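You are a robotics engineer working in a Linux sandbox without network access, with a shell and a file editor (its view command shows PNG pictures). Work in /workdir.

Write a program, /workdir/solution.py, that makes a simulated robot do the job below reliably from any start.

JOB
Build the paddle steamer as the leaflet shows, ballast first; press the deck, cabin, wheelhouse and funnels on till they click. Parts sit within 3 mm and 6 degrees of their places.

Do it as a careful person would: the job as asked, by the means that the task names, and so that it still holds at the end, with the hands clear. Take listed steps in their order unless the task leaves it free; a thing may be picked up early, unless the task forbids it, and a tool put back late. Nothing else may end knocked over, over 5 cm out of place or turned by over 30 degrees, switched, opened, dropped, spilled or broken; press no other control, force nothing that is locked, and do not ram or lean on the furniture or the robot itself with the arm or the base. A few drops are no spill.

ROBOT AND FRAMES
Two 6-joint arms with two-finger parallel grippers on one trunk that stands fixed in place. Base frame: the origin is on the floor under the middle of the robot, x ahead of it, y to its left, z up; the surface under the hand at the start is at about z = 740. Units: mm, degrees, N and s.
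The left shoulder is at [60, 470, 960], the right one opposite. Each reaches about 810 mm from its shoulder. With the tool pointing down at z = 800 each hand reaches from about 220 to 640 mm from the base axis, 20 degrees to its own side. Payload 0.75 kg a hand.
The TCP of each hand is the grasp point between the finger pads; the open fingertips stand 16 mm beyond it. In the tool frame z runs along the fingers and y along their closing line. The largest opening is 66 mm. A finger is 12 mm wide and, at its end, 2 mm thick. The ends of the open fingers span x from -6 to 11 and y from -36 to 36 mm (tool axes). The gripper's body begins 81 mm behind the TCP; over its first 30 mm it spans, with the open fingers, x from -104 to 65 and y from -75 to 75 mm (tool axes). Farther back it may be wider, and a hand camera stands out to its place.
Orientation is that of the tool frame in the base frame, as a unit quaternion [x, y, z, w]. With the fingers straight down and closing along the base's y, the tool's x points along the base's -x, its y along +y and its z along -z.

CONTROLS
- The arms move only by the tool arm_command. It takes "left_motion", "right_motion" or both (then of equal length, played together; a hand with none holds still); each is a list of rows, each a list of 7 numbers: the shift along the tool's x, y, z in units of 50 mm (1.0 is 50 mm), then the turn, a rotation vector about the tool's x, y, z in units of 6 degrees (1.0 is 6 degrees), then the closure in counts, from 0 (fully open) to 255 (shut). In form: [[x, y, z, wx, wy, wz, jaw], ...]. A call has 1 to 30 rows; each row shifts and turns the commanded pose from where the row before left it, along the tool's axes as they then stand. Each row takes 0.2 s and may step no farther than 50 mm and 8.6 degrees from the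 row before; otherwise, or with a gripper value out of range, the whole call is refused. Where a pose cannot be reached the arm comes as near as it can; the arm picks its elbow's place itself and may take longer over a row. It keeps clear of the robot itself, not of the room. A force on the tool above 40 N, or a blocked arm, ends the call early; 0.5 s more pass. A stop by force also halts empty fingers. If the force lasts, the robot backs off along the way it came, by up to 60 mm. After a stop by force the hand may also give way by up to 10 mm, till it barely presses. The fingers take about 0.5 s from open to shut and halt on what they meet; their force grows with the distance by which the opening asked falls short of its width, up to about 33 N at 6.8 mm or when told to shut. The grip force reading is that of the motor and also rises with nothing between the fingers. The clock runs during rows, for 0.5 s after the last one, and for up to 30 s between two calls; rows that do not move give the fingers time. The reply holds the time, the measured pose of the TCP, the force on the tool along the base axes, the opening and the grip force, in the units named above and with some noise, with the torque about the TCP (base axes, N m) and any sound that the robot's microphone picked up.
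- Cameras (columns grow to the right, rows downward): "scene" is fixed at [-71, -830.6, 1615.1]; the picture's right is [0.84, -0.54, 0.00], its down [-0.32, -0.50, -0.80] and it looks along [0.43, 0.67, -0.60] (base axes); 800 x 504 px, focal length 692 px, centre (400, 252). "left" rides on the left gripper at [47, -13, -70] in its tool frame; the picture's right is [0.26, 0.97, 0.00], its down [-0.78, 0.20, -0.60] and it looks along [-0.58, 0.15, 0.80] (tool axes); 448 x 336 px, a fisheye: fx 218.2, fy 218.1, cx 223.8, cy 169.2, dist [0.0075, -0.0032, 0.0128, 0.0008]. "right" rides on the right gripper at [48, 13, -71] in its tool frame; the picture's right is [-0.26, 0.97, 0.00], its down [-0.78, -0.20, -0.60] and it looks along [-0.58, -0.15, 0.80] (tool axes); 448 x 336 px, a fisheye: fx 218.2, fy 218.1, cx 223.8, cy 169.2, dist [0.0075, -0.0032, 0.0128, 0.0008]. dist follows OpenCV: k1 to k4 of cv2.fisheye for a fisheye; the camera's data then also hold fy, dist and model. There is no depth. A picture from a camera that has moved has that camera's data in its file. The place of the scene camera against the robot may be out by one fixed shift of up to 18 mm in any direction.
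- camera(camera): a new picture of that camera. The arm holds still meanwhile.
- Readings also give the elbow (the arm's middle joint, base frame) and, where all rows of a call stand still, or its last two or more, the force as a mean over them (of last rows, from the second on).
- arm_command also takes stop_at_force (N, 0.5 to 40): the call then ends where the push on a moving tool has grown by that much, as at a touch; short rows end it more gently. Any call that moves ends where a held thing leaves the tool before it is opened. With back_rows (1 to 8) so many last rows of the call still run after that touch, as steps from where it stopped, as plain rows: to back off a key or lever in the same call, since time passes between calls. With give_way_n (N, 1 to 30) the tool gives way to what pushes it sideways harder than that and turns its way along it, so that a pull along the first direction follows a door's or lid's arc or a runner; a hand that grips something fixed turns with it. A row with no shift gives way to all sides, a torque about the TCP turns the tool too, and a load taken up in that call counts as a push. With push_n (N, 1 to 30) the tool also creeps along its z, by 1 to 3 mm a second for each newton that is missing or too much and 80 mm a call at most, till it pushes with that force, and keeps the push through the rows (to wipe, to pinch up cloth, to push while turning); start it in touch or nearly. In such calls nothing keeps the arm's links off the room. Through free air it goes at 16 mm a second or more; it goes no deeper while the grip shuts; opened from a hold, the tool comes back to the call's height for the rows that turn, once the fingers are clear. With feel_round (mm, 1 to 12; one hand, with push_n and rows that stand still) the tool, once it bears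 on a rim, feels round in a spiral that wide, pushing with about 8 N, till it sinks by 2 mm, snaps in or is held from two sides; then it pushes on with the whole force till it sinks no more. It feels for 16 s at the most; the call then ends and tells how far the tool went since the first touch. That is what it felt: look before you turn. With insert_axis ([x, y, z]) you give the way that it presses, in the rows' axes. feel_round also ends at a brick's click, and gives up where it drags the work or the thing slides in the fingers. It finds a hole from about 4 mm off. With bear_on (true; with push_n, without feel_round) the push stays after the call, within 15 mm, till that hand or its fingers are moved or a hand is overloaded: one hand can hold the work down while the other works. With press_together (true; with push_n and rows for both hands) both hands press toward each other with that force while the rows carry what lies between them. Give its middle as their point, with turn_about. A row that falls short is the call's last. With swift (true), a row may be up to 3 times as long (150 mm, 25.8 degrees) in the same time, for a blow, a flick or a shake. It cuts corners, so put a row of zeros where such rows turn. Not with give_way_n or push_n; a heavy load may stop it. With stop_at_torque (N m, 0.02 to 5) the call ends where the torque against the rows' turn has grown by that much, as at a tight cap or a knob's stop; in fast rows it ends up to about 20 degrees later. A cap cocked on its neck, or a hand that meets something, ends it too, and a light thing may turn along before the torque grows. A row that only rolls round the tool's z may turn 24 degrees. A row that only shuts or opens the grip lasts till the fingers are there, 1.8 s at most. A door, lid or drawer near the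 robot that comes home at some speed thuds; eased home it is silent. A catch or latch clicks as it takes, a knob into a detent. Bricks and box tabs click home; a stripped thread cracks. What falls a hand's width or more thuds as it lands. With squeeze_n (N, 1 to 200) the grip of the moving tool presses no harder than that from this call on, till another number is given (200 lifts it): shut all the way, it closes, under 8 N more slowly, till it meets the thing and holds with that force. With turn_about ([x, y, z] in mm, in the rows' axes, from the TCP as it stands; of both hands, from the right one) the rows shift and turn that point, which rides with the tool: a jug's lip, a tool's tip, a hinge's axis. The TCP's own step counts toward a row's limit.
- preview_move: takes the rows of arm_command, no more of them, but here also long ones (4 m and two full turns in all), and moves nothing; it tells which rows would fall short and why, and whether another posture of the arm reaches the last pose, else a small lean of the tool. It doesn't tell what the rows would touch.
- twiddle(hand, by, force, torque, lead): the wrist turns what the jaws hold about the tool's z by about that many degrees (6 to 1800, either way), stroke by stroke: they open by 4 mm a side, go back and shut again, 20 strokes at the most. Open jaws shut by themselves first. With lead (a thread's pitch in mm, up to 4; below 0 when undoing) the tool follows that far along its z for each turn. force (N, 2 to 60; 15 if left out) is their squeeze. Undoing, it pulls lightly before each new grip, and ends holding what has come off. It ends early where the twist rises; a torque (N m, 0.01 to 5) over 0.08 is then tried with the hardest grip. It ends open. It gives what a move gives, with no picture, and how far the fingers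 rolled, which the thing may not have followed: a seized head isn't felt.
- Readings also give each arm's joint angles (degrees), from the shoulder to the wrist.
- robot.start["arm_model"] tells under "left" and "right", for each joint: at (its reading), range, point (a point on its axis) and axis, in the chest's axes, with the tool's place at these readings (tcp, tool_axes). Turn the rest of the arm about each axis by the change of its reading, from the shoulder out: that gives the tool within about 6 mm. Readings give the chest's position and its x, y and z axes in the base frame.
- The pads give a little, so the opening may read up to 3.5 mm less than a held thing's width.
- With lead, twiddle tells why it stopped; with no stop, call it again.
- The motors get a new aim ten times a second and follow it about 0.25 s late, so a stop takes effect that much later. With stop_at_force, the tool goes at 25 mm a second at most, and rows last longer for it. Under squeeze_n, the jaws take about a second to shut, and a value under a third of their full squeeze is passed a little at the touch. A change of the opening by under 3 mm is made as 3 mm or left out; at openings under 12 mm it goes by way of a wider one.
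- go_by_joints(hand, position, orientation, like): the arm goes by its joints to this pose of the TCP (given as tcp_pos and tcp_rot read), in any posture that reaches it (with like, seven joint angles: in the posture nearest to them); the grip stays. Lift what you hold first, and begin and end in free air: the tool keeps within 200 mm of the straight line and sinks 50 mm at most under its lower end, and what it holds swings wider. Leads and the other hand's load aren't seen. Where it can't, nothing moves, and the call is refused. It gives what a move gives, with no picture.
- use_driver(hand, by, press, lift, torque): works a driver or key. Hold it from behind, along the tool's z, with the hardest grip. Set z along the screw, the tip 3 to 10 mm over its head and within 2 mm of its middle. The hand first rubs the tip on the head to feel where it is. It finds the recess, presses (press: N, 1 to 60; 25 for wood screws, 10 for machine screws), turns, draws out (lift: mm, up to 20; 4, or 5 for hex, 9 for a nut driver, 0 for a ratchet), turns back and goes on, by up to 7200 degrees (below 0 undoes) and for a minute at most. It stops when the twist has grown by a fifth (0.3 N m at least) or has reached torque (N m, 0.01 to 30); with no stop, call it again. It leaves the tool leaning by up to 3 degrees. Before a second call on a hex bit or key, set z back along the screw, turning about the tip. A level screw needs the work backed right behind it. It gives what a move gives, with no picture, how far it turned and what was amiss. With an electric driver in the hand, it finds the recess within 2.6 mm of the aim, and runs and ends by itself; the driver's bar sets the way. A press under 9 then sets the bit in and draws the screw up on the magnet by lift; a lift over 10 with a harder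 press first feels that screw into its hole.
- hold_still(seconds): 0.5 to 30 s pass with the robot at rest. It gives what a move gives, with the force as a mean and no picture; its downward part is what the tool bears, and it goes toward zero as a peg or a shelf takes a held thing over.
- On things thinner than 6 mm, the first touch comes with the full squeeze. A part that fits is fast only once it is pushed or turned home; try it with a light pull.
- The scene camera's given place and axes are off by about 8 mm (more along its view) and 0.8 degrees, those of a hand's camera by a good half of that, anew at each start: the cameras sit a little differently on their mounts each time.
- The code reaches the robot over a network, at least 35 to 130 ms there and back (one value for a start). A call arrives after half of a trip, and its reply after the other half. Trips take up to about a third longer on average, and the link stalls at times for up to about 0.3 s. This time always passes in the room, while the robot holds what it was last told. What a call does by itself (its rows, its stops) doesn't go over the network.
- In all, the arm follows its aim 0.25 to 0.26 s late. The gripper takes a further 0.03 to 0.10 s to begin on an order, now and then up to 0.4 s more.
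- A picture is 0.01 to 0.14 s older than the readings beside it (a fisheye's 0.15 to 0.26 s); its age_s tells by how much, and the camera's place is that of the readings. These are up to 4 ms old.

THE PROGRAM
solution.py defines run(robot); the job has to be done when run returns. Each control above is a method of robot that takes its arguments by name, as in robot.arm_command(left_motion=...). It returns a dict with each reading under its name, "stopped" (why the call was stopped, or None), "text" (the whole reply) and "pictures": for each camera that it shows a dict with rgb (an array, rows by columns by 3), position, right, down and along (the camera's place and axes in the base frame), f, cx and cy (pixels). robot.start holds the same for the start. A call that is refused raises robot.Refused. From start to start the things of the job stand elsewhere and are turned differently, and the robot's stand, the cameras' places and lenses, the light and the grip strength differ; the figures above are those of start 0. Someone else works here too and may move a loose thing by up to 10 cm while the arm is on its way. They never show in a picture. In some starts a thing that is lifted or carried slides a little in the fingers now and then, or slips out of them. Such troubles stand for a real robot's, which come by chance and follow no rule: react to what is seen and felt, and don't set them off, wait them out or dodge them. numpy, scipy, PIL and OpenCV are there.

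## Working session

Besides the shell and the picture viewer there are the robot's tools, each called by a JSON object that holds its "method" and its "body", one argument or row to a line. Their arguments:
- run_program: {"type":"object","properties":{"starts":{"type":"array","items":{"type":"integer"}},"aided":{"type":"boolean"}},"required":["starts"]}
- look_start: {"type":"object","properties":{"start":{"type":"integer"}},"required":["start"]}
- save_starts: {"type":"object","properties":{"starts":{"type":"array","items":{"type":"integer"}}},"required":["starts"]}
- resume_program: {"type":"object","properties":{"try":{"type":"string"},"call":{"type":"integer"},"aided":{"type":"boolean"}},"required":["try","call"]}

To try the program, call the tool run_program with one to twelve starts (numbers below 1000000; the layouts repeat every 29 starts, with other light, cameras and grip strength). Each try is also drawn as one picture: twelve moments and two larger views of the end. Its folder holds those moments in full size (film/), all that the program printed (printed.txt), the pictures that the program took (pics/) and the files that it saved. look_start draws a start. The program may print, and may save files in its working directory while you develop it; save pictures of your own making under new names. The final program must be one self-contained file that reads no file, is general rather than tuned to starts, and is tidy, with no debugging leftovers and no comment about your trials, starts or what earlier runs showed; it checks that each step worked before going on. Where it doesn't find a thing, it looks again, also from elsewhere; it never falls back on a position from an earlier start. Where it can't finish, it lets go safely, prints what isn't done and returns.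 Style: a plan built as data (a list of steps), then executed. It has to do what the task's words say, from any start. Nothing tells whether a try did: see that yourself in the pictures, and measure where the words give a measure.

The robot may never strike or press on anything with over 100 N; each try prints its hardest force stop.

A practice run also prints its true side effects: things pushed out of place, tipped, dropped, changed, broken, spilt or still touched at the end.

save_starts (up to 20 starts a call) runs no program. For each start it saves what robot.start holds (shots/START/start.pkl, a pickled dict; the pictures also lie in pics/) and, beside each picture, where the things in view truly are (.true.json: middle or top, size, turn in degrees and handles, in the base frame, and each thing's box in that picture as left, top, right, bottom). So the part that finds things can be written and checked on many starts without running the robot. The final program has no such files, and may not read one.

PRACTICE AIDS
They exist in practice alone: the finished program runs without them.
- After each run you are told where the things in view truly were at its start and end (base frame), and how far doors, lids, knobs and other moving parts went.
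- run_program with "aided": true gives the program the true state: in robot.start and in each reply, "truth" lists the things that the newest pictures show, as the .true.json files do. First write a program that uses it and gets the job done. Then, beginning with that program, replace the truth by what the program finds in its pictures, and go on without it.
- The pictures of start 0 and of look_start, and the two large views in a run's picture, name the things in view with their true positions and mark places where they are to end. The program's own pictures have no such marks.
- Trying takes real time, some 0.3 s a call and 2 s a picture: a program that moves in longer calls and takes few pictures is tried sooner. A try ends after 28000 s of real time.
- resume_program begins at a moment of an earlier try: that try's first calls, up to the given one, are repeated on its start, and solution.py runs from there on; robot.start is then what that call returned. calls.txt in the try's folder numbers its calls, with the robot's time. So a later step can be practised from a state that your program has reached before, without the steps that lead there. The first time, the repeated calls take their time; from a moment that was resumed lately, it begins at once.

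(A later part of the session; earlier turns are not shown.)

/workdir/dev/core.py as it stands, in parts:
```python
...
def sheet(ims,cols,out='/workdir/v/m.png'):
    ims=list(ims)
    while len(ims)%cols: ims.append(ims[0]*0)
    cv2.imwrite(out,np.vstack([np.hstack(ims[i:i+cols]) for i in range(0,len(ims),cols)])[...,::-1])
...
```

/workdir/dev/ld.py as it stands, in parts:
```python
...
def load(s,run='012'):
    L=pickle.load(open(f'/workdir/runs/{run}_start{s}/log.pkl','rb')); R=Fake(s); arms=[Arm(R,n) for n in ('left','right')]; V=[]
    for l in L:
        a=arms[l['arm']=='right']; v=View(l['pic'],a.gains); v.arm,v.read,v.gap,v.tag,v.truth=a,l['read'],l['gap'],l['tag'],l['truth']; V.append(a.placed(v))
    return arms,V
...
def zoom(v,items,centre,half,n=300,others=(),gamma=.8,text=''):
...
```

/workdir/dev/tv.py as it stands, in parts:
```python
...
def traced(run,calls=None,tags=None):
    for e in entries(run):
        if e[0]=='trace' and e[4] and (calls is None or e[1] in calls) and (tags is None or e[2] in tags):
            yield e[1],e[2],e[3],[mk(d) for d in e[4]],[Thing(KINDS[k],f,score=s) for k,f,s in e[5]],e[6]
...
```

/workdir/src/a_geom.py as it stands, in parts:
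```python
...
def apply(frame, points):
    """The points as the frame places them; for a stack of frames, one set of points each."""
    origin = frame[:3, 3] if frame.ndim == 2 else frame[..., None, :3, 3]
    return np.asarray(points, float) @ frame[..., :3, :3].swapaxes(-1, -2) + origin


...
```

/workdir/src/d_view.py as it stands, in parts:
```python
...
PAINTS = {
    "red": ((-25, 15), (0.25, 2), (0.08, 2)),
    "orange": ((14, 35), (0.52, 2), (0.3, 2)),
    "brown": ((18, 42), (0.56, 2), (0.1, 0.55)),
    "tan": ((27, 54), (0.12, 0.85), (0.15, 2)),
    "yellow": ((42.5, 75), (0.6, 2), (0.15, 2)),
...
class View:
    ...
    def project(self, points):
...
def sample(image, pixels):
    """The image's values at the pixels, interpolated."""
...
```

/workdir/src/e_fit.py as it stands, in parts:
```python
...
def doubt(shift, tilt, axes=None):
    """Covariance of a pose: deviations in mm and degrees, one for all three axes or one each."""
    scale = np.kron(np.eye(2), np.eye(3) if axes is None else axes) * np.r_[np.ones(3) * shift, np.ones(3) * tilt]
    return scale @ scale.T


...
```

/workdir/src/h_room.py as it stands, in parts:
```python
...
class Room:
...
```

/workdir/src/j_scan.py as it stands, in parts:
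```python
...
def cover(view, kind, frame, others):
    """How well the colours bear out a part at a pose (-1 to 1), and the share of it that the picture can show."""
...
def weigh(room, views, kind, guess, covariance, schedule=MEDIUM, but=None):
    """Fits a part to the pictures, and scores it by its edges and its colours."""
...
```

```bash
cd /workdir; ls runs | tail -12; cat dev/tv.py; grep -n "mast" runs/016_start8/trace.txt | head -30; grep -n "mast" runs/016_start14/trace.txt | head -20; grep -n "mast" runs/016_start3/trace.txt | head -20;  grep -n "mast" runs/016_start2/trace.txt | head -20
```

```text
013_start8
014_start14
014_start19
014_start2
014_start8
015_start19
016_start10
016_start14
016_start16
016_start2
016_start3
016_start8
"""tv.py RUN call[,call..] [zoom half] : draws the traced views"""
from ld import *
def entries(run):
    with open(f'/workdir/runs/{run}/log.pk','rb') as f:
        while True:
            try: yield pickle.load(f)
            except EOFError: return
def mk(d):
    v=View(d['pic'],d['gains']); v.place(d['frame'],fingers(d['gap'],.4),d['tool']); v.gap=d['gap']; return v
def traced(run,calls=None,tags=None):
    for e in entries(run):
        if e[0]=='trace' and e[4] and (calls is None or e[1] in calls) and (tags is None or e[2] in tags):
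            yield e[1],e[2],e[3],[mk(d) for d in e[4]],[Thing(KINDS[k],f,score=s) for k,f,s in e[5]],e[6]
if __name__=='__main__':
    ims=[]; args=sys.argv[1:]; plain='p' in args; half=[float(a[1:]) for a in args if a[0]=='z']; args=[a for a in args if a[0] not in 'pz']
    for run,calls in zip(args[::2],args[1::2]):
        for n,tag,name,V,T,k in traced(run,list(map(int,calls.split(',')))):
            for v in V:
                if half:
                    c=[t for t in T if t.kind.name in name] or T; t=min(c,key=lambda t:np.linalg.norm(t.middle-v.eye))
                    im=zoom(v,[] if plain else [t.solid]+[u.solid for u in T if u is not t],t.middle,half[0],400)
                else: im=draw(v,[] if plain else [t.solid for t in T],sc=1.5)
                cv2.putText(im,f'{run[4:]} {n} {tag} {name}',(3,14),0,.5,(255,255,0)); ims.append(im)
    sheet(ims,min(len(ims),4 if half else 3 if len(ims)!=4 else 2))
240:537 1024s == mast cpu[67.33]
241:543 1038s find mast score[]
242:546 1045s seek mast 
243:549 1051s seek mast 
244:552 1053s seek mast 
245:555 1057s seek mast 
246:558 1059s seek mast 
247:561 1063s seek mast 
248:564 1066s seek mast 
249:567 1071s seek mast 
250:570 1074s seek mast 
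251:573 1079s seek mast 
252:576 1081s seek mast 
253:579 1085s seek mast 
254:582 1088s seek mast 
255:587 1101s seek mast 
256:593 1111s find mast score[0.85]
257:596 1115s seek mast 
258:602 1125s find mast score[0.91]
259:605 1129s seek mast 
260:608 1133s seek mast 
261:614 1144s find mast score[0.91]
262:617 1148s seek mast 
263:620 1152s seek mast 
264:626 1165s find mast score[0.70]
265:632 1175s find mast score[]
266:635 1179s seek mast 
267:641 1188s find mast score[]
268:644 1192s seek mast 
269:647 1198s seek mast 
263:614 1109s == mast cpu[69.86]
264:622 1130s find mast score[0.88]
265:625 1133s seek mast 
266:631 1142s find mast score[0.90]
267:634 1147s seek mast 
268:640 1156s find mast score[0.81]
269:643 1160s seek mast 
270:649 1168s find mast score[0.87]
271:652 1172s seek mast 
272:658 1181s find mast score[0.86]
273:661 1184s seek mast 
274:664 1191s seek mast 
275:667 1193s seek mast 
276:670 1196s seek mast 
277:676 1206s find mast score[0.93]
278:679 1210s seek mast 
279:682 1213s seek mast 
280:688 1223s find mast score[0.89]
281:691 1227s seek mast 
282:694 1231s seek mast 
270:590 1078s == mast cpu[64.47]
271:598 1098s find mast score[0.81]
272:601 1101s seek mast 
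273:604 1107s seek mast 
274:607 1109s seek mast 
275:610 1112s seek mast 
276:616 1122s find mast score[0.80]
277:619 1126s seek mast 
278:622 1130s seek mast 
279:628 1139s find mast score[0.82]
280:631 1143s seek mast 
281:637 1153s find mast score[0.79]
282:640 1156s seek mast 
283:643 1161s seek mast 
284:646 1163s seek mast 
285:649 1167s seek mast 
286:652 1170s seek mast 
287:655 1175s seek mast 
288:658 1178s seek mast 
289:661 1182s seek mast 
281:675 1285s == mast cpu[70.21]
282:683 1305s find mast score[0.89]
283:686 1309s seek mast 
284:692 1318s find mast score[0.85]
285:695 1322s seek mast 
286:698 1326s seek mast 
287:704 1336s find mast score[0.98]
288:707 1343s last mast score[0.88] moved[-1.1 0.2 0.2 0.1 -0.1 -0.1] cost[0.01] tilt[0.23]
289:711 1350s grip mast gap[11.00] width[12] miss[0.4 -0.3 -0.2 -0.3 0.4 -0.0] shut[0.4 -0.0 -0.1 0.0 0.1 0.1]
291:715 1364s held mast q[0.41 0.49] firm[0.3 -0.2 -0.9 -0.0 0.8 0.0] loose[1.5 0.0 -2.7 0.4 -0.8 -0.1]
292:715 1364s aim mast off[1.2 -4.3 42.5 -0.2 -0.4 0.2]
294:721 1372s held mast q[0.53 0.53] firm[-0.0 0.0 0.0 -0.0 0.0 -0.0] loose[-0.2 -0.0 -0.1 0.1 -0.3 -0.0]
295:721 1372s aim mast off[-0.9 0.8 20.8 0.5 0.4 -0.1]
300:729 1385s check mast score[0.97] off[0.1 -1.1 -0.0 -0.7 -0.4 0.0]
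341:799 1514s boat mast q[0.29] length[285.80] moved[0.1 0.6 -0.9 0.2 0.1 -0.1] z[-0.42]
342:799 1514s parent mast q[0.55] moved[-0.1 0.3 -0.0 -0.2 0.0 0.0]
345:805 1522s boat mast q[0.31] length[304.19] moved[0.2 -0.1 0.3 -0.1 0.1 0.3] z[-0.12]
346:805 1522s parent mast q[0.55] moved[-0.1 0.3 -0.0 -0.2 -0.2 0.0]
352:813 1534s boat mast q[0.30] length[311.19] moved[0.0 -0.2 -0.1 -0.1 -0.1 0.0] z[-0.18]
353:813 1534s parent mast q[0.28] moved[-0.0 0.3 -0.0 -0.0 -0.9 -0.0]
```

```bash
cd /workdir/dev; export OMP_NUM_THREADS=1 OPENBLAS_NUM_THREADS=1; cat ld.py; cat core.py | head -60; python - <<'E'
from tv import *
import tv
ims=[]
for run,calls in (('016_start8',[543,602]),('016_start14',[622,676]),('016_start3',[598]),('016_start2',[683])):
    for n,tag,name,V,T,k in traced(run,calls,['find']):
        t=[t for t in T if t.kind.name=='mast']
        for v in V:
            c=t[0].middle if t else np.array([618,-362,790.])
            im=zoom(v,[x.solid for x in t],c,70,330)
            cv2.putText(im,f'{run[4:]} {n} {[round(x.score,2) for x in t]}',(3,14),0,.5,(255,255,0)); ims.append(im)
sheet(ims,4)
E
```

```text
from core import *
from fake import Fake
def load(s,run='012'):
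    L=pickle.load(open(f'/workdir/runs/{run}_start{s}/log.pkl','rb')); R=Fake(s); arms=[Arm(R,n) for n in ('left','right')]; V=[]
    for l in L:
        a=arms[l['arm']=='right']; v=View(l['pic'],a.gains); v.arm,v.read,v.gap,v.tag,v.truth=a,l['read'],l['gap'],l['tag'],l['truth']; V.append(a.placed(v))
    return arms,V
NAME={'hull':'hull','ballast':'ballast','wheelhouse':'wheelhouse','paddle':'wheel','funnel top':'funnel top','lifebuoy':'lifebuoy','barrel':'barrel','mast':'mast','pennant':'pennant','deck':'deck','cabin':'cabin','steamer funnel':'funnel'}
def kname(t): return next(v for k,v in NAME.items() if k in t['name'])
def draw(view,items,sc=2,others=(),gamma=.8,col=(255,0,255),img=None):
    im=img if img is not None else cv2.resize((255*(view.rgb.clip(0,255)/255)**gamma).astype('u1'),None,fx=sc,fy=sc,interpolation=cv2.INTER_CUBIC)
    for sh,T in items:
        e=Edges(view,sh,T,[b for b in [*items,*others] if b[1] is not T],3000)
        for p in (e.pixels+.5)*sc-.5: cv2.circle(im,(int(round(p[0])),int(round(p[1]))),0 if sc<3 else 1,col,-1)
    return im
def zoom(v,items,centre,half,n=300,others=(),gamma=.8,text=''):
    z=unit(np.array(centre)-v.eye); r=unit(np.cross(v.frame[:3,1],z)); d=np.cross(z,r)
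    dist=np.linalg.norm(np.array(centre)-v.eye)
    w=View(dict(rgb=np.zeros((n,n,3)),f=n/2/half*dist,cx=n/2,cy=n/2)); w.frame=pose(v.eye,np.c_[r,d,z]); w.fingers=v.fingers
    g=np.stack(np.meshgrid(np.arange(n),np.arange(n)),-1); uv=v.project(v.eye+w.rays(g)*100).astype('f4')
    im=cv2.remap(v.rgb,uv,None,cv2.INTER_CUBIC); im=(255*(im.clip(0,255)/255)**gamma).astype('u1')
    for k,(sh,T) in enumerate(items):
        e=Edges(w,sh,T,[b for b in [*items,*others] if b[1] is not T],3000)
        for p in e.pixels: cv2.rectangle(im,(int(round(p[0]-.5)),int(round(p[1]-.5))),(int(round(p[0]+.5)),int(round(p[1]+.5))),(255,0,255) if k==0 else (0,255,255),-1)
    cv2.putText(im,text,(3,14),0,.45,(255,255,0)); return im
def loadcal(s):
    arms,V=load(s); C=pickle.load(open(f'cal{s}.pkl','rb')); room=Room()
    for a,(o,m,g) in zip(arms,C["arms"]): a.offsets,a.mount,a.gains=o,m,g
    [(v.arm.placed(v),v.develop(v.arm.gains)) for v in V]
    room.boards=[Thing(KINDS['board'],f) for f in C['boards']]; room.leaflet=[Thing(KINDS['leaflet'],C['leaflet'])]; room.boat=[Thing(KINDS['hull'],C['hull'])]
    return arms,V,room
import glob as _g
for _f in sorted(_g.glob('/workdir/src/[a-z]_*.py')):
    exec(compile(open(_f).read(),_f,'exec'),globals())
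import pickle, json, time, sys, os
np.set_printoptions(suppress=True,precision=2,linewidth=200)
def sheet(ims,cols,out='/workdir/v/m.png'):
    ims=list(ims)
    while len(ims)%cols: ims.append(ims[0]*0)
    cv2.imwrite(out,np.vstack([np.hstack(ims[i:i+cols]) for i in range(0,len(ims),cols)])[...,::-1])
def plot(series,title='',w=500,h=380,line=False):
    """series: list of (x,y,colour)"""
    im=np.full((h,w,3),255,'u1'); xs=np.concatenate([np.ravel(s[0]) for s in series]); ys=np.concatenate([np.ravel(s[1]) for s in series])
    x0,x1,y0,y1=xs.min(),xs.max()+1e-9,ys.min(),ys.max()+1e-9; f=lambda x,y:(int(45+(x-x0)/(x1-x0)*(w-55)),int(h-25-(y-y0)/(y1-y0)*(h-45)))
    for t in np.linspace(0,1,5):
        a=f(x0+t*(x1-x0),y0); b=f(x0,y0+t*(y1-y0)); cv2.line(im,a,(a[0],20),(225,)*3); cv2.line(im,b,(w-10,b[1]),(225,)*3)
        cv2.putText(im,f'{x0+t*(x1-x0):.3g}',(a[0]-18,h-8),0,.4,0); cv2.putText(im,f'{y0+t*(y1-y0):.2f}',(1,b[1]+4),0,.4,0)
    for x,y,c in series:
        P=[f(a,b) for a,b in zip(np.ravel(x),np.ravel(y))]
        for p in P: cv2.circle(im,p,2,c,-1)
        if line: cv2.polylines(im,[np.array(P)],False,c)
    cv2.putText(im,title,(50,14),0,.5,0); return im
```

View /workdir/v/m.png

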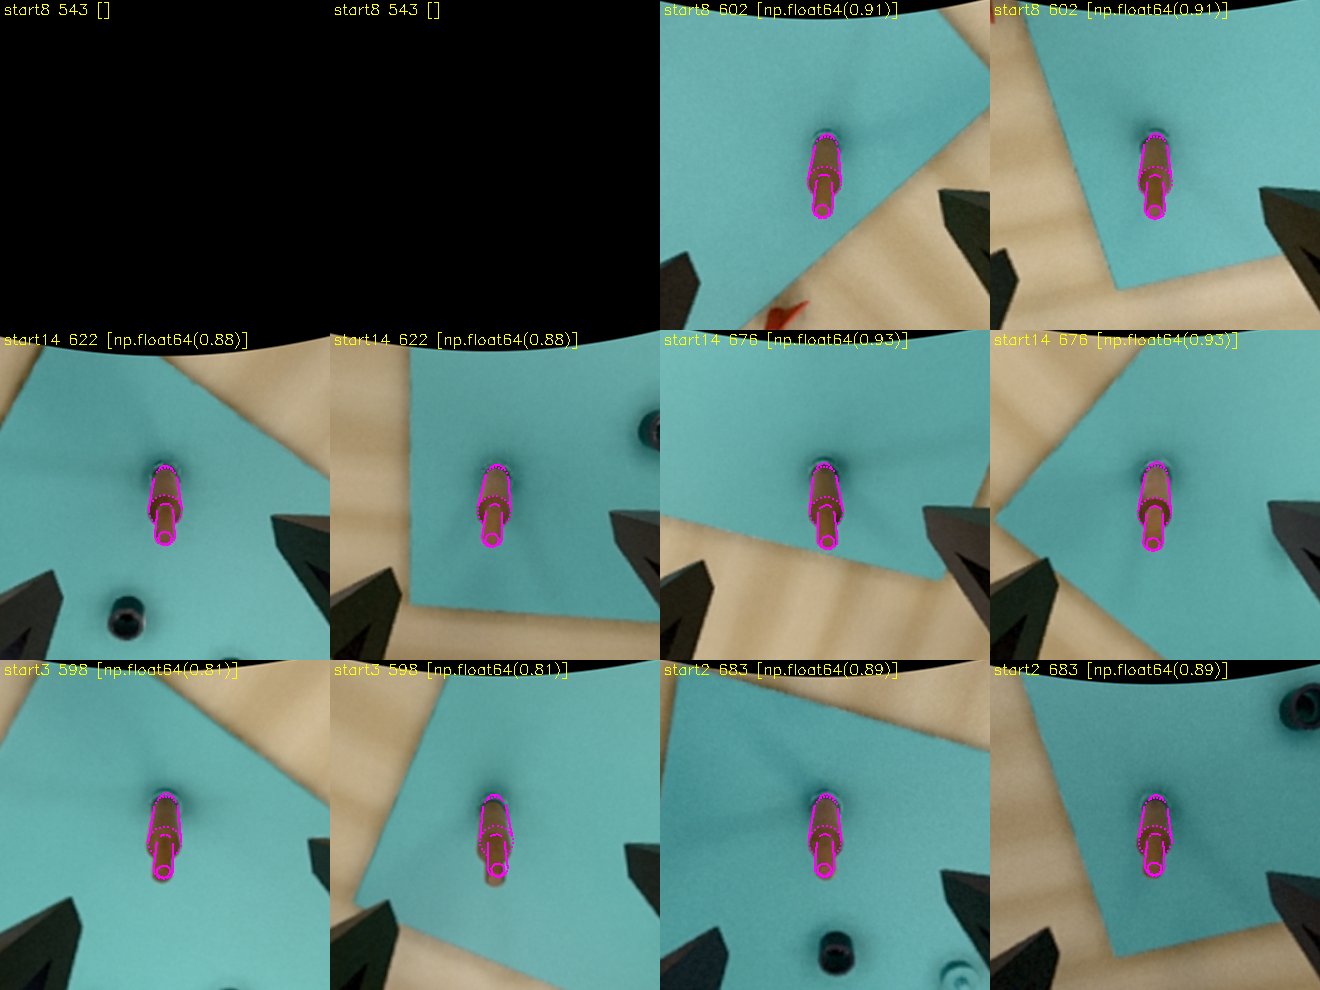

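```bash
cd /workdir/dev; export OMP_NUM_THREADS=1 OPENBLAS_NUM_THREADS=1; python - <<'E'
from tv import *
import tv
ims=[]
for run,calls in (('016_start8',[602]),('016_start14',[622]),('016_start3',[598]),('016_start2',[683])):
    for n,tag,name,V,T,k in traced(run,calls,['find']):
        t=[t for t in T if t.kind.name=='mast'][0]
        print(run,t.frame[:3,3],t.frame[:3,2])
        room=Room()
        w=weigh(room,V,t.kind,t.frame,doubt([4,4,4],[2,2,1]))
        print(w.score,w.q,w.frame[:3,3],w.frame[:3,2])
        for v in V[:1]:
            px=v.project(apply(w.frame,[[0,0,z] for z in (20,35,50,65,80,92)]))
            print(np.array([sample(c,px) for c in v.hsv]), cover(v,t.kind,w.frame,[]))
            ims.append(zoom(v,[],t.middle,30,440))
            ims.append(zoom(v,[w.solid],t.middle,30,440))
sheet(ims,4)
E
```

```text
016_start8 [ 607.1  -370.33  747.97] [ 0. -0.  1.]
0.9098172131985567 0.32274884103315665 [ 606.86 -370.23  747.75] [ 0. -0.  1.]
[[34.65 35.66 30.54 30.77 30.81 27.39]
 [ 0.58  0.61  0.7   0.72  0.73  0.64]
 [ 0.33  0.32  0.32  0.33  0.37  0.42]] (np.float64(0.6207877942459459), np.float64(0.998272884283247))
016_start14 [ 613.02 -355.85  747.97] [-0. -0.  1.]
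0.8726540698952906 0.3412846615436602 [ 613.22 -355.69  747.81] [-0. -0.  1.]
[[28.66 28.18 28.8  28.12 28.34 26.53]
 [ 0.55  0.58  0.77  0.69  0.73  0.62]
 [ 0.32  0.32  0.25  0.29  0.33  0.37]] (np.float64(0.5473973059443551), np.float64(0.998371335504886))
016_start3 [ 613.11 -356.74  748.13] [-0.  0.  1.]
0.8242249314570482 0.23524915697256477 [ 613.09 -356.82  749.15] [-0. -0.  1.]
[[33.43 33.69 30.25 29.62 30.38 29.67]
 [ 0.58  0.63  0.67  0.78  0.82  0.81]
 [ 0.27  0.27  0.3   0.3   0.31  0.34]] (np.float64(0.6465425446579923), np.float64(0.9982456140350877))
016_start2 [ 611.68 -470.22  748.38] [-0.  0.  1.]
0.8834919593731123 0.34911109331538753 [ 611.96 -470.47  750.37] [-0.01  0.    1.  ]
[[26.47 26.13 26.8  27.51 27.99 27.16]
 [ 0.54  0.53  0.63  0.67  0.68  0.67]
 [ 0.3   0.31  0.31  0.31  0.36  0.39]] (np.float64(0.49138319228372807), np.float64(0.9982964224872232))
```

View /workdir/v/m.png

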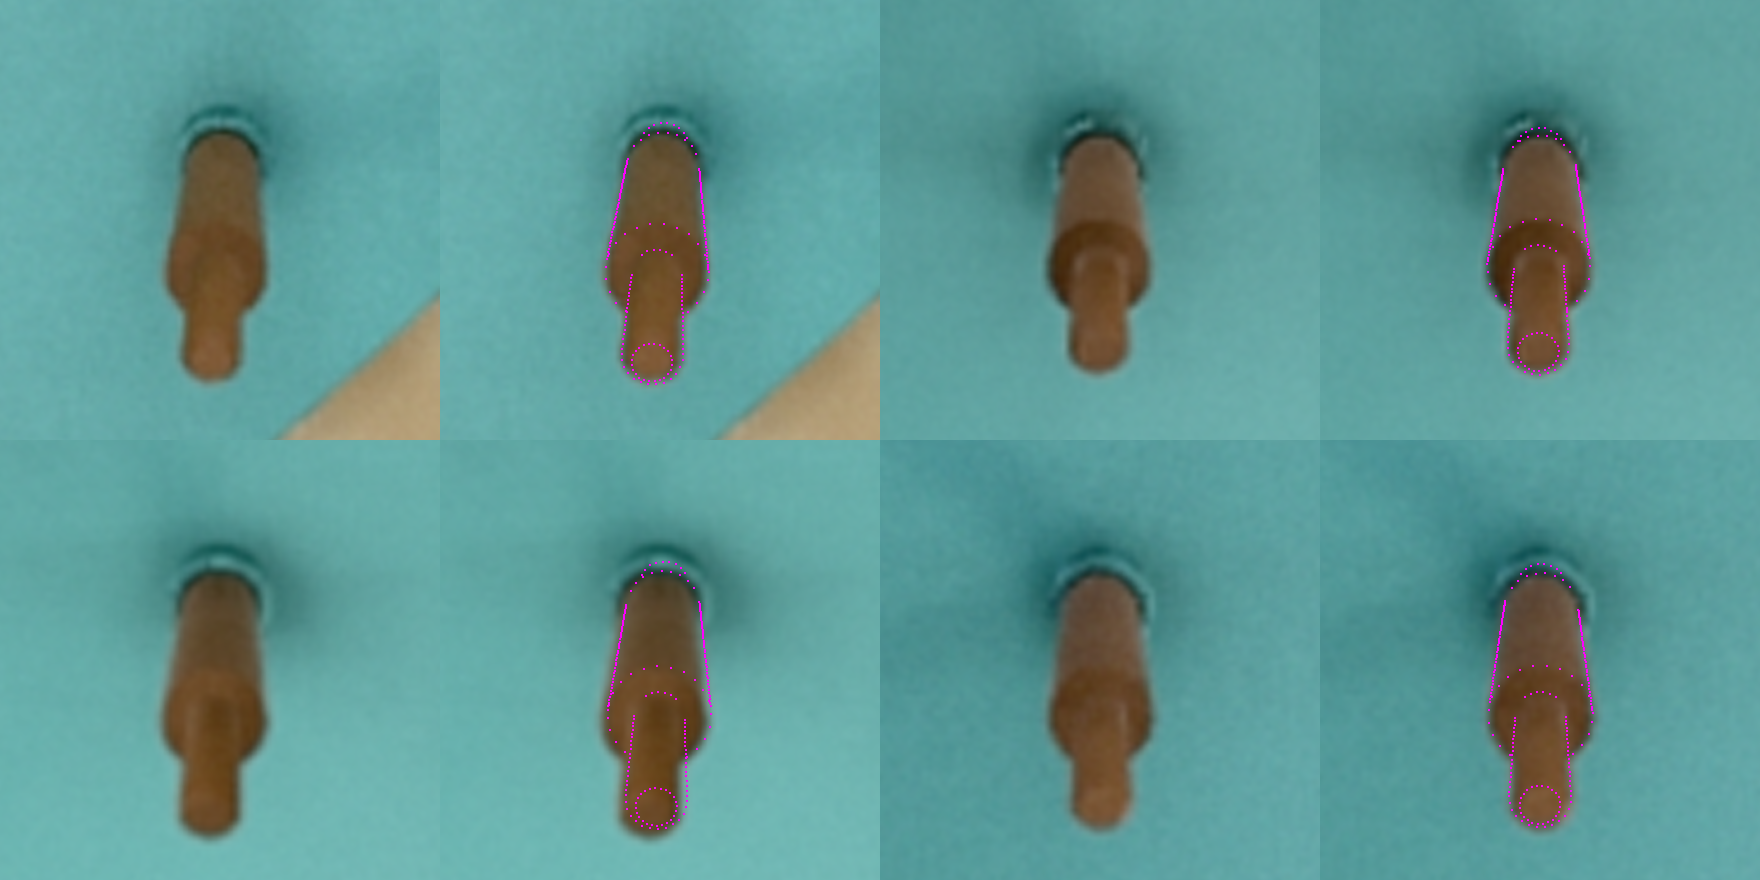

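```bash
cd /workdir/dev; export OMP_NUM_THREADS=1 OPENBLAS_NUM_THREADS=1; python - <<'E'
from tv import *
import tv, core
D=[]
for run in ('016_start8','016_start14','016_start3','016_start2','016_start16'):
    k=0
    for n,tag,name,V,T,_ in traced(run,None,['find']):
        t=[t for t in T if t.kind.name=='mast']
        if t and name=='mast' and k<2: D.append((run,V,t[0])); k+=1
for rng in (((18, 42), (0.56, 2), (0.1, 0.55)),((15, 48), (0.42, 2), (0.1, 0.52)),((12, 55), (0.3, 2), (0.1, 0.48))):
    PAINTS['brown']=rng; out=[]
    for run,V,t in D:
        for v in V: v.maps={}
        w=weigh(Room(),V,t.kind,t.frame,doubt([4,4,1],[2,2,1]))
        out.append((w.score,w.q,w.frame[2,3]-748))
    print(rng); print(np.array(out).T)
E
sed -n 1,200p ../runs/016_start10/trace.txt | cut -c1-190 | awk '/== port barrel/{f=1} f' | head -70
```

```text
((18, 42), (0.56, 2), (0.1, 0.55))
[[ 0.85  0.9   0.87  0.9   0.81  0.8   0.89  0.87  0.83  0.82]
 [ 0.32  0.32  0.34  0.38  0.23  0.25  0.34  0.32  0.29  0.31]
 [-0.03 -0.08 -0.07  0.1   0.3   0.98  0.87  0.73  0.24 -2.36]]
((15, 48), (0.42, 2), (0.1, 0.52))
[[ 1.27  1.32  1.3   1.31  1.24  1.24  1.31  1.3   1.24  0.99]
 [ 0.53  0.56  0.55  0.55  0.51  0.49  0.55  0.52  0.52  0.36]
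 [-0.11 -0.16 -0.11  0.07  1.08  1.26  0.9   0.84  0.23 -2.58]]
((12, 55), (0.3, 2), (0.1, 0.48))
[[ 1.46  1.48  1.52  1.51  1.4   1.42  1.5   1.51  1.41  0.99]
 [ 0.65  0.66  0.68  0.67  0.63  0.63  0.68  0.67  0.63  0.36]
 [-0.15 -0.16 -0.11  0.07  1.14  1.3   0.91  0.88  0.22 -2.52]]
234 457s == port barrel cpu[39.30]
242 477s find barrel score[1.04 0.97]
245 483s last barrel score[1.15] moved[0.5 -0.1 0.3 0.0 -0.1 -0.3] cost[0.36] tilt[0.04]
248 487s grip barrel gap[18.40] width[20.20] miss[-0.2 0.1 -1.2 -0.1 0.1 -0.1] shut[0.2 -0.0 -0.1 0.0 0.1 -0.0]
252 496s boat deck q[0.43] length[898.47] moved[-3.4 3.4 1.1 0.1 0.2 -0.1] z[0.57]
252 496s held barrel q[0.32 0.43] firm[0.1 -0.1 0.1 -0.1 -0.0 -0.0] loose[2.7 0.7 -7.0 3.8 -16.5 2.1]
252 496s aim port barrel off[0.5 -4.5 34.8 -5.0 15.8 -2.0]
258 504s boat deck q[0.37] length[653.01] moved[1.3 0.4 -0.8 -0.2 -0.2 -0.2] z[-0.19]
258 504s held barrel q[0.49 0.58] firm[0.0 0.0 -0.3 0.1 -0.2 0.0] loose[-2.4 -0.1 -0.6 0.2 -7.2 0.0]
258 504s aim port barrel off[-4.8 -1.9 10.1 -3.3 6.4 -0.2]
261 508s over  off[1.4 1.6 10.8]
262 510s in  off[2.9 3.4 9.7] want[1.60]
267 516s boat deck q[0.36] length[634.23] moved[4.6 3.6 0.4 -0.0 0.7 1.6] z[0.25]
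267 516s held barrel q[0.54 0.54] firm[-0.1 0.0 0.0 0.0 -0.0 0.0] loose[-0.6 -0.0 0.1 -0.1 -1.3 0.0]
267 516s aim port barrel off[-5.1 -4.6 11.1 0.0 -1.0 -2.0]
270 520s over  off[-0.2 0.4 11.2]
271 522s in  off[2.2 3.9 11.1] want[1.60]
276 528s boat deck q[0.37] length[629.12] moved[3.5 4.4 -0.2 0.1 -1.0 1.4] z[0.05]
276 528s held barrel q[0.55 0.54] firm[-0.1 -0.0 -0.0 0.0 -0.0 0.0] loose[-0.6 -0.0 0.0 -0.0 -1.2 -0.0]
276 528s aim port barrel off[-4.3 -5.0 11.4 -0.2 0.9 -1.1]
277 530s over  off[-0.3 0.3 12.4]
278 532s in  off[3.8 3.9 12.6] want[1.60]
283 538s boat deck q[0.35] length[646.30] moved[2.8 3.4 0.0 -0.0 0.6 1.2] z[0.08]
283 538s held barrel q[0.53 0.52] firm[-0.1 -0.0 0.0 0.0 -0.0 0.0] loose[-0.5 -0.0 -0.0 -0.0 -1.4 -0.0]
283 538s aim port barrel off[-3.3 -4.1 11.6 -0.1 -0.7 -1.2]
286 542s over  off[-0.5 -0.4 11.9]
287 544s in  off[2.2 2.7 10.8] want[1.60]
287 544s MISHAP the port barrel does not go on 
287 544s == port barrel cpu[42.51]
289 549s held barrel q[0.57 0.59] firm[-0.1 0.0 0.1 0.1 -0.0 0.0] loose[-0.4 -0.0 0.2 0.1 -0.7 0.0]
289 549s put barrel tilt[24.27] at[280.0 -260.0 740.0]
292 554s down  miss[-0.4 -1.0 34.1 -0.1 0.1 -0.2]
294 557s == port barrel cpu[43.33]
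299 565s find barrel score[1.12 1.04]
305 575s find barrel score[1.12 1.04]
308 582s last barrel score[0.92] moved[-2.0 0.2 -0.3 0.0 -0.0 -0.1] cost[5.52] tilt[37.55]
312 586s grip barrel gap[0.00] width[20.20] miss[9.4 12.4 -99.7 -1.8 0.0 -1.4] shut[-1.7 4.0 6.6 -1.1 -0.3 0.1]
314 590s MISHAP the fingers missed the barrel 
314 590s == port barrel cpu[46.86]
319 599s find barrel score[1.04 1.00]
323 611s last barrel score[0.89] moved[-2.5 1.5 -0.3 -0.0 -0.0 0.0] cost[5.53] tilt[37.47]
327 616s   ! stopped in row 1 (right hand): the force on the tool passed its limit at 68 N (the readings are from after the stop) (hand on the robot's body); the commanded pose is now the me
327 616s MISHAP the right arm was stopped: stopped in row 1 (right hand): the force on the tool passed its limit at 68 N (the readings are from after the stop) (hand on the robot's body); th
327 616s == port barrel cpu[48.34]
333 628s find barrel score[1.00 0.86]
339 641s find barrel score[1.11]
342 646s last barrel score[0.93] moved[-1.9 1.0 -0.3 0.0 -0.0 0.1] cost[5.51] tilt[37.52]
346 651s grip barrel gap[0.00] width[20.20] miss[8.6 11.9 -100.3 -1.2 -0.2 -1.5] shut[-0.5 3.6 8.1 -1.3 -0.1 -0.1]
348 655s MISHAP the fingers missed the barrel 
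348 655s == port barrel cpu[51.63]
353 664s find barrel score[1.00]
357 676s last barrel score[0.91] moved[-2.9 1.4 -0.3 -0.0 -0.0 0.2] cost[5.53] tilt[37.48]
361 681s   ! stopped in row 1 (right hand): the force on the tool passed its limit at 69 N (the readings are from after the stop) (hand on the robot's body); the commanded pose is now the me
361 681s MISHAP the right arm was stopped: stopped in row 1 (right hand): the force on the tool passed its limit at 69 N (the readings are from after the stop) (hand on the robot's body); th
361 681s == port barrel cpu[53.01]
363 684s   ! stopped in row 8 (right hand): the force on the tool passed its limit at 45 N (the readings are from after the stop) (hand on the robot's body); the commanded pose is now the me
363 684s MISHAP the right arm was stopped: stopped in row 8 (right hand): the force on the tool passed its limit at 45 N (the readings are from after the stop) (hand on the robot's body); th
363 684s == port barrel cpu[53.05]
365 686s   ! stopped in row 7 (right hand): the force on the tool passed its limit at 50 N (the readings are from after the stop) (hand on the robot's body); the commanded pose is now the me
365 686s MISHAP the right arm was stopped: stopped in row 7 (right hand): the force on the tool passed its limit at 50 N (the readings are from after the stop) (hand on the robot's body); th
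365 686s == port barrel cpu[53.08]
367 689s   ! stopped in row 5 (right hand): the force on the tool passed its limit at 54 N (the readings are from after the stop) (hand on the robot's body); the commanded pose is now the me
367 689s MISHAP the right arm was stopped: stopped in row 5 (right hand): the force on the tool passed its limit at 54 N (the readings are from after the stop) (hand on the robot's body); th
```

```bash
cd /workdir/dev; export OMP_NUM_THREADS=1 OPENBLAS_NUM_THREADS=1; python - <<'E'
from tv import *
ims=[]
for n,tag,name,V,T,k in traced('016_start10',[242,245,252,258,267,289,299]):
    t=[t for t in T if t.kind.name=='barrel']
    v=V[0]; t=min(t,key=lambda t:np.linalg.norm(t.middle-v.eye))
    for it in ([],[t.solid]+[u.solid for u in T if u is not t]):
        im=zoom(v,it,t.middle,35,330); cv2.putText(im,f'{n} {tag}',(3,14),0,.5,(255,255,0)); ims.append(im)
sheet(ims,4)
E
grep -A12 "== port barrel" ../runs/016_start10/printed.txt | head; python - <<'E'
import pickle
T=pickle.load(open('/workdir/allt.pkl','rb'))
for t in T[10]: print(t['name'],{k:v for k,v in t.items() if k not in('name','box')})
E
```

```text
toy steamer hull {'centre': [476.0, 96.0, 760.0], 'size': [262.0, 92.0, 41.0], 'yaw': -168.0, 'tilt': 0, 'foot_top_z': [740.0, 781.0]}
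ballast block {'centre': [529.0, 337.0, 758.0], 'size': [30.0, 20.0, 21.0], 'yaw': -91.0, 'tilt': 0, 'foot_top_z': [748.0, 769.0]}
ballast block {'centre': [528.0, 267.0, 758.0], 'size': [30.0, 20.0, 21.0], 'yaw': -91.0, 'tilt': 0, 'foot_top_z': [748.0, 769.0]}
paddle wheel {'centre': [535.0, 434.0, 774.0], 'size': [52.0, 78.0, 52.0], 'yaw': -91.0, 'tilt': 3, 'foot_top_z': [747.0, 801.0]}
funnel top {'centre': [611.0, -195.0, 755.0], 'size': [22.0, 22.0, 15.0], 'yaw': 105.0, 'tilt': 0, 'foot_top_z': [748.0, 763.0]}
toy lifebuoy {'centre': [500.0, -195.0, 760.0], 'size': [30.0, 30.0, 10.0], 'yaw': -90.0, 'tilt': 0, 'foot_top_z': [755.0, 765.0]}
toy barrel {'centre': [457.0, -215.0, 762.0], 'size': [20.0, 20.0, 28.0], 'yaw': 55.0, 'tilt': 0, 'foot_top_z': [748.0, 776.0]}
funnel top {'centre': [575.0, -238.0, 755.0], 'size': [22.0, 22.0, 15.0], 'yaw': -5.0, 'tilt': 0, 'foot_top_z': [748.0, 763.0]}
toy lifebuoy {'centre': [500.0, -275.0, 760.0], 'size': [30.0, 30.0, 10.0], 'yaw': -90.0, 'tilt': 0, 'foot_top_z': [755.0, 765.0]}
toy barrel {'centre': [466.0, -409.0, 762.0], 'size': [20.0, 20.0, 28.0], 'yaw': -54.0, 'tilt': 0, 'foot_top_z': [748.0, 776.0]}
toy mast {'centre': [610.0, -360.0, 796.0], 'size': [12.0, 12.0, 96.0], 'yaw': -90.0, 'tilt': 0, 'foot_top_z': [748.0, 844.0]}
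toy pennant {'centre': [393.0, -324.0, 759.0], 'size': [36.0, 12.0, 22.0], 'yaw': -25.0, 'tilt': 0, 'foot_top_z': [748.0, 770.0]}
steamer deck {'centre': [739.0, 358.0, 761.0], 'size': [214.0, 92.0, 26.0], 'yaw': -91.0, 'tilt': 0, 'foot_top_z': [748.0, 774.0]}
steamer cabin {'centre': [473.0, 508.0, 766.0], 'size': [88.0, 46.0, 44.0], 'yaw': -169.0, 'tilt': 11, 'foot_top_z': [740.0, 792.0]}
wheelhouse {'centre': [603.0, 271.0, 763.0], 'size': [31.0, 39.0, 30.0], 'yaw': 119.0, 'tilt': 0, 'foot_top_z': [748.0, 778.0]}
steamer funnel {'centre': [679.0, -208.0, 758.0], 'size': [20.0, 20.0, 46.0], 'yaw': 72.0, 'tilt': 90, 'foot_top_z': [748.0, 768.0]}
```

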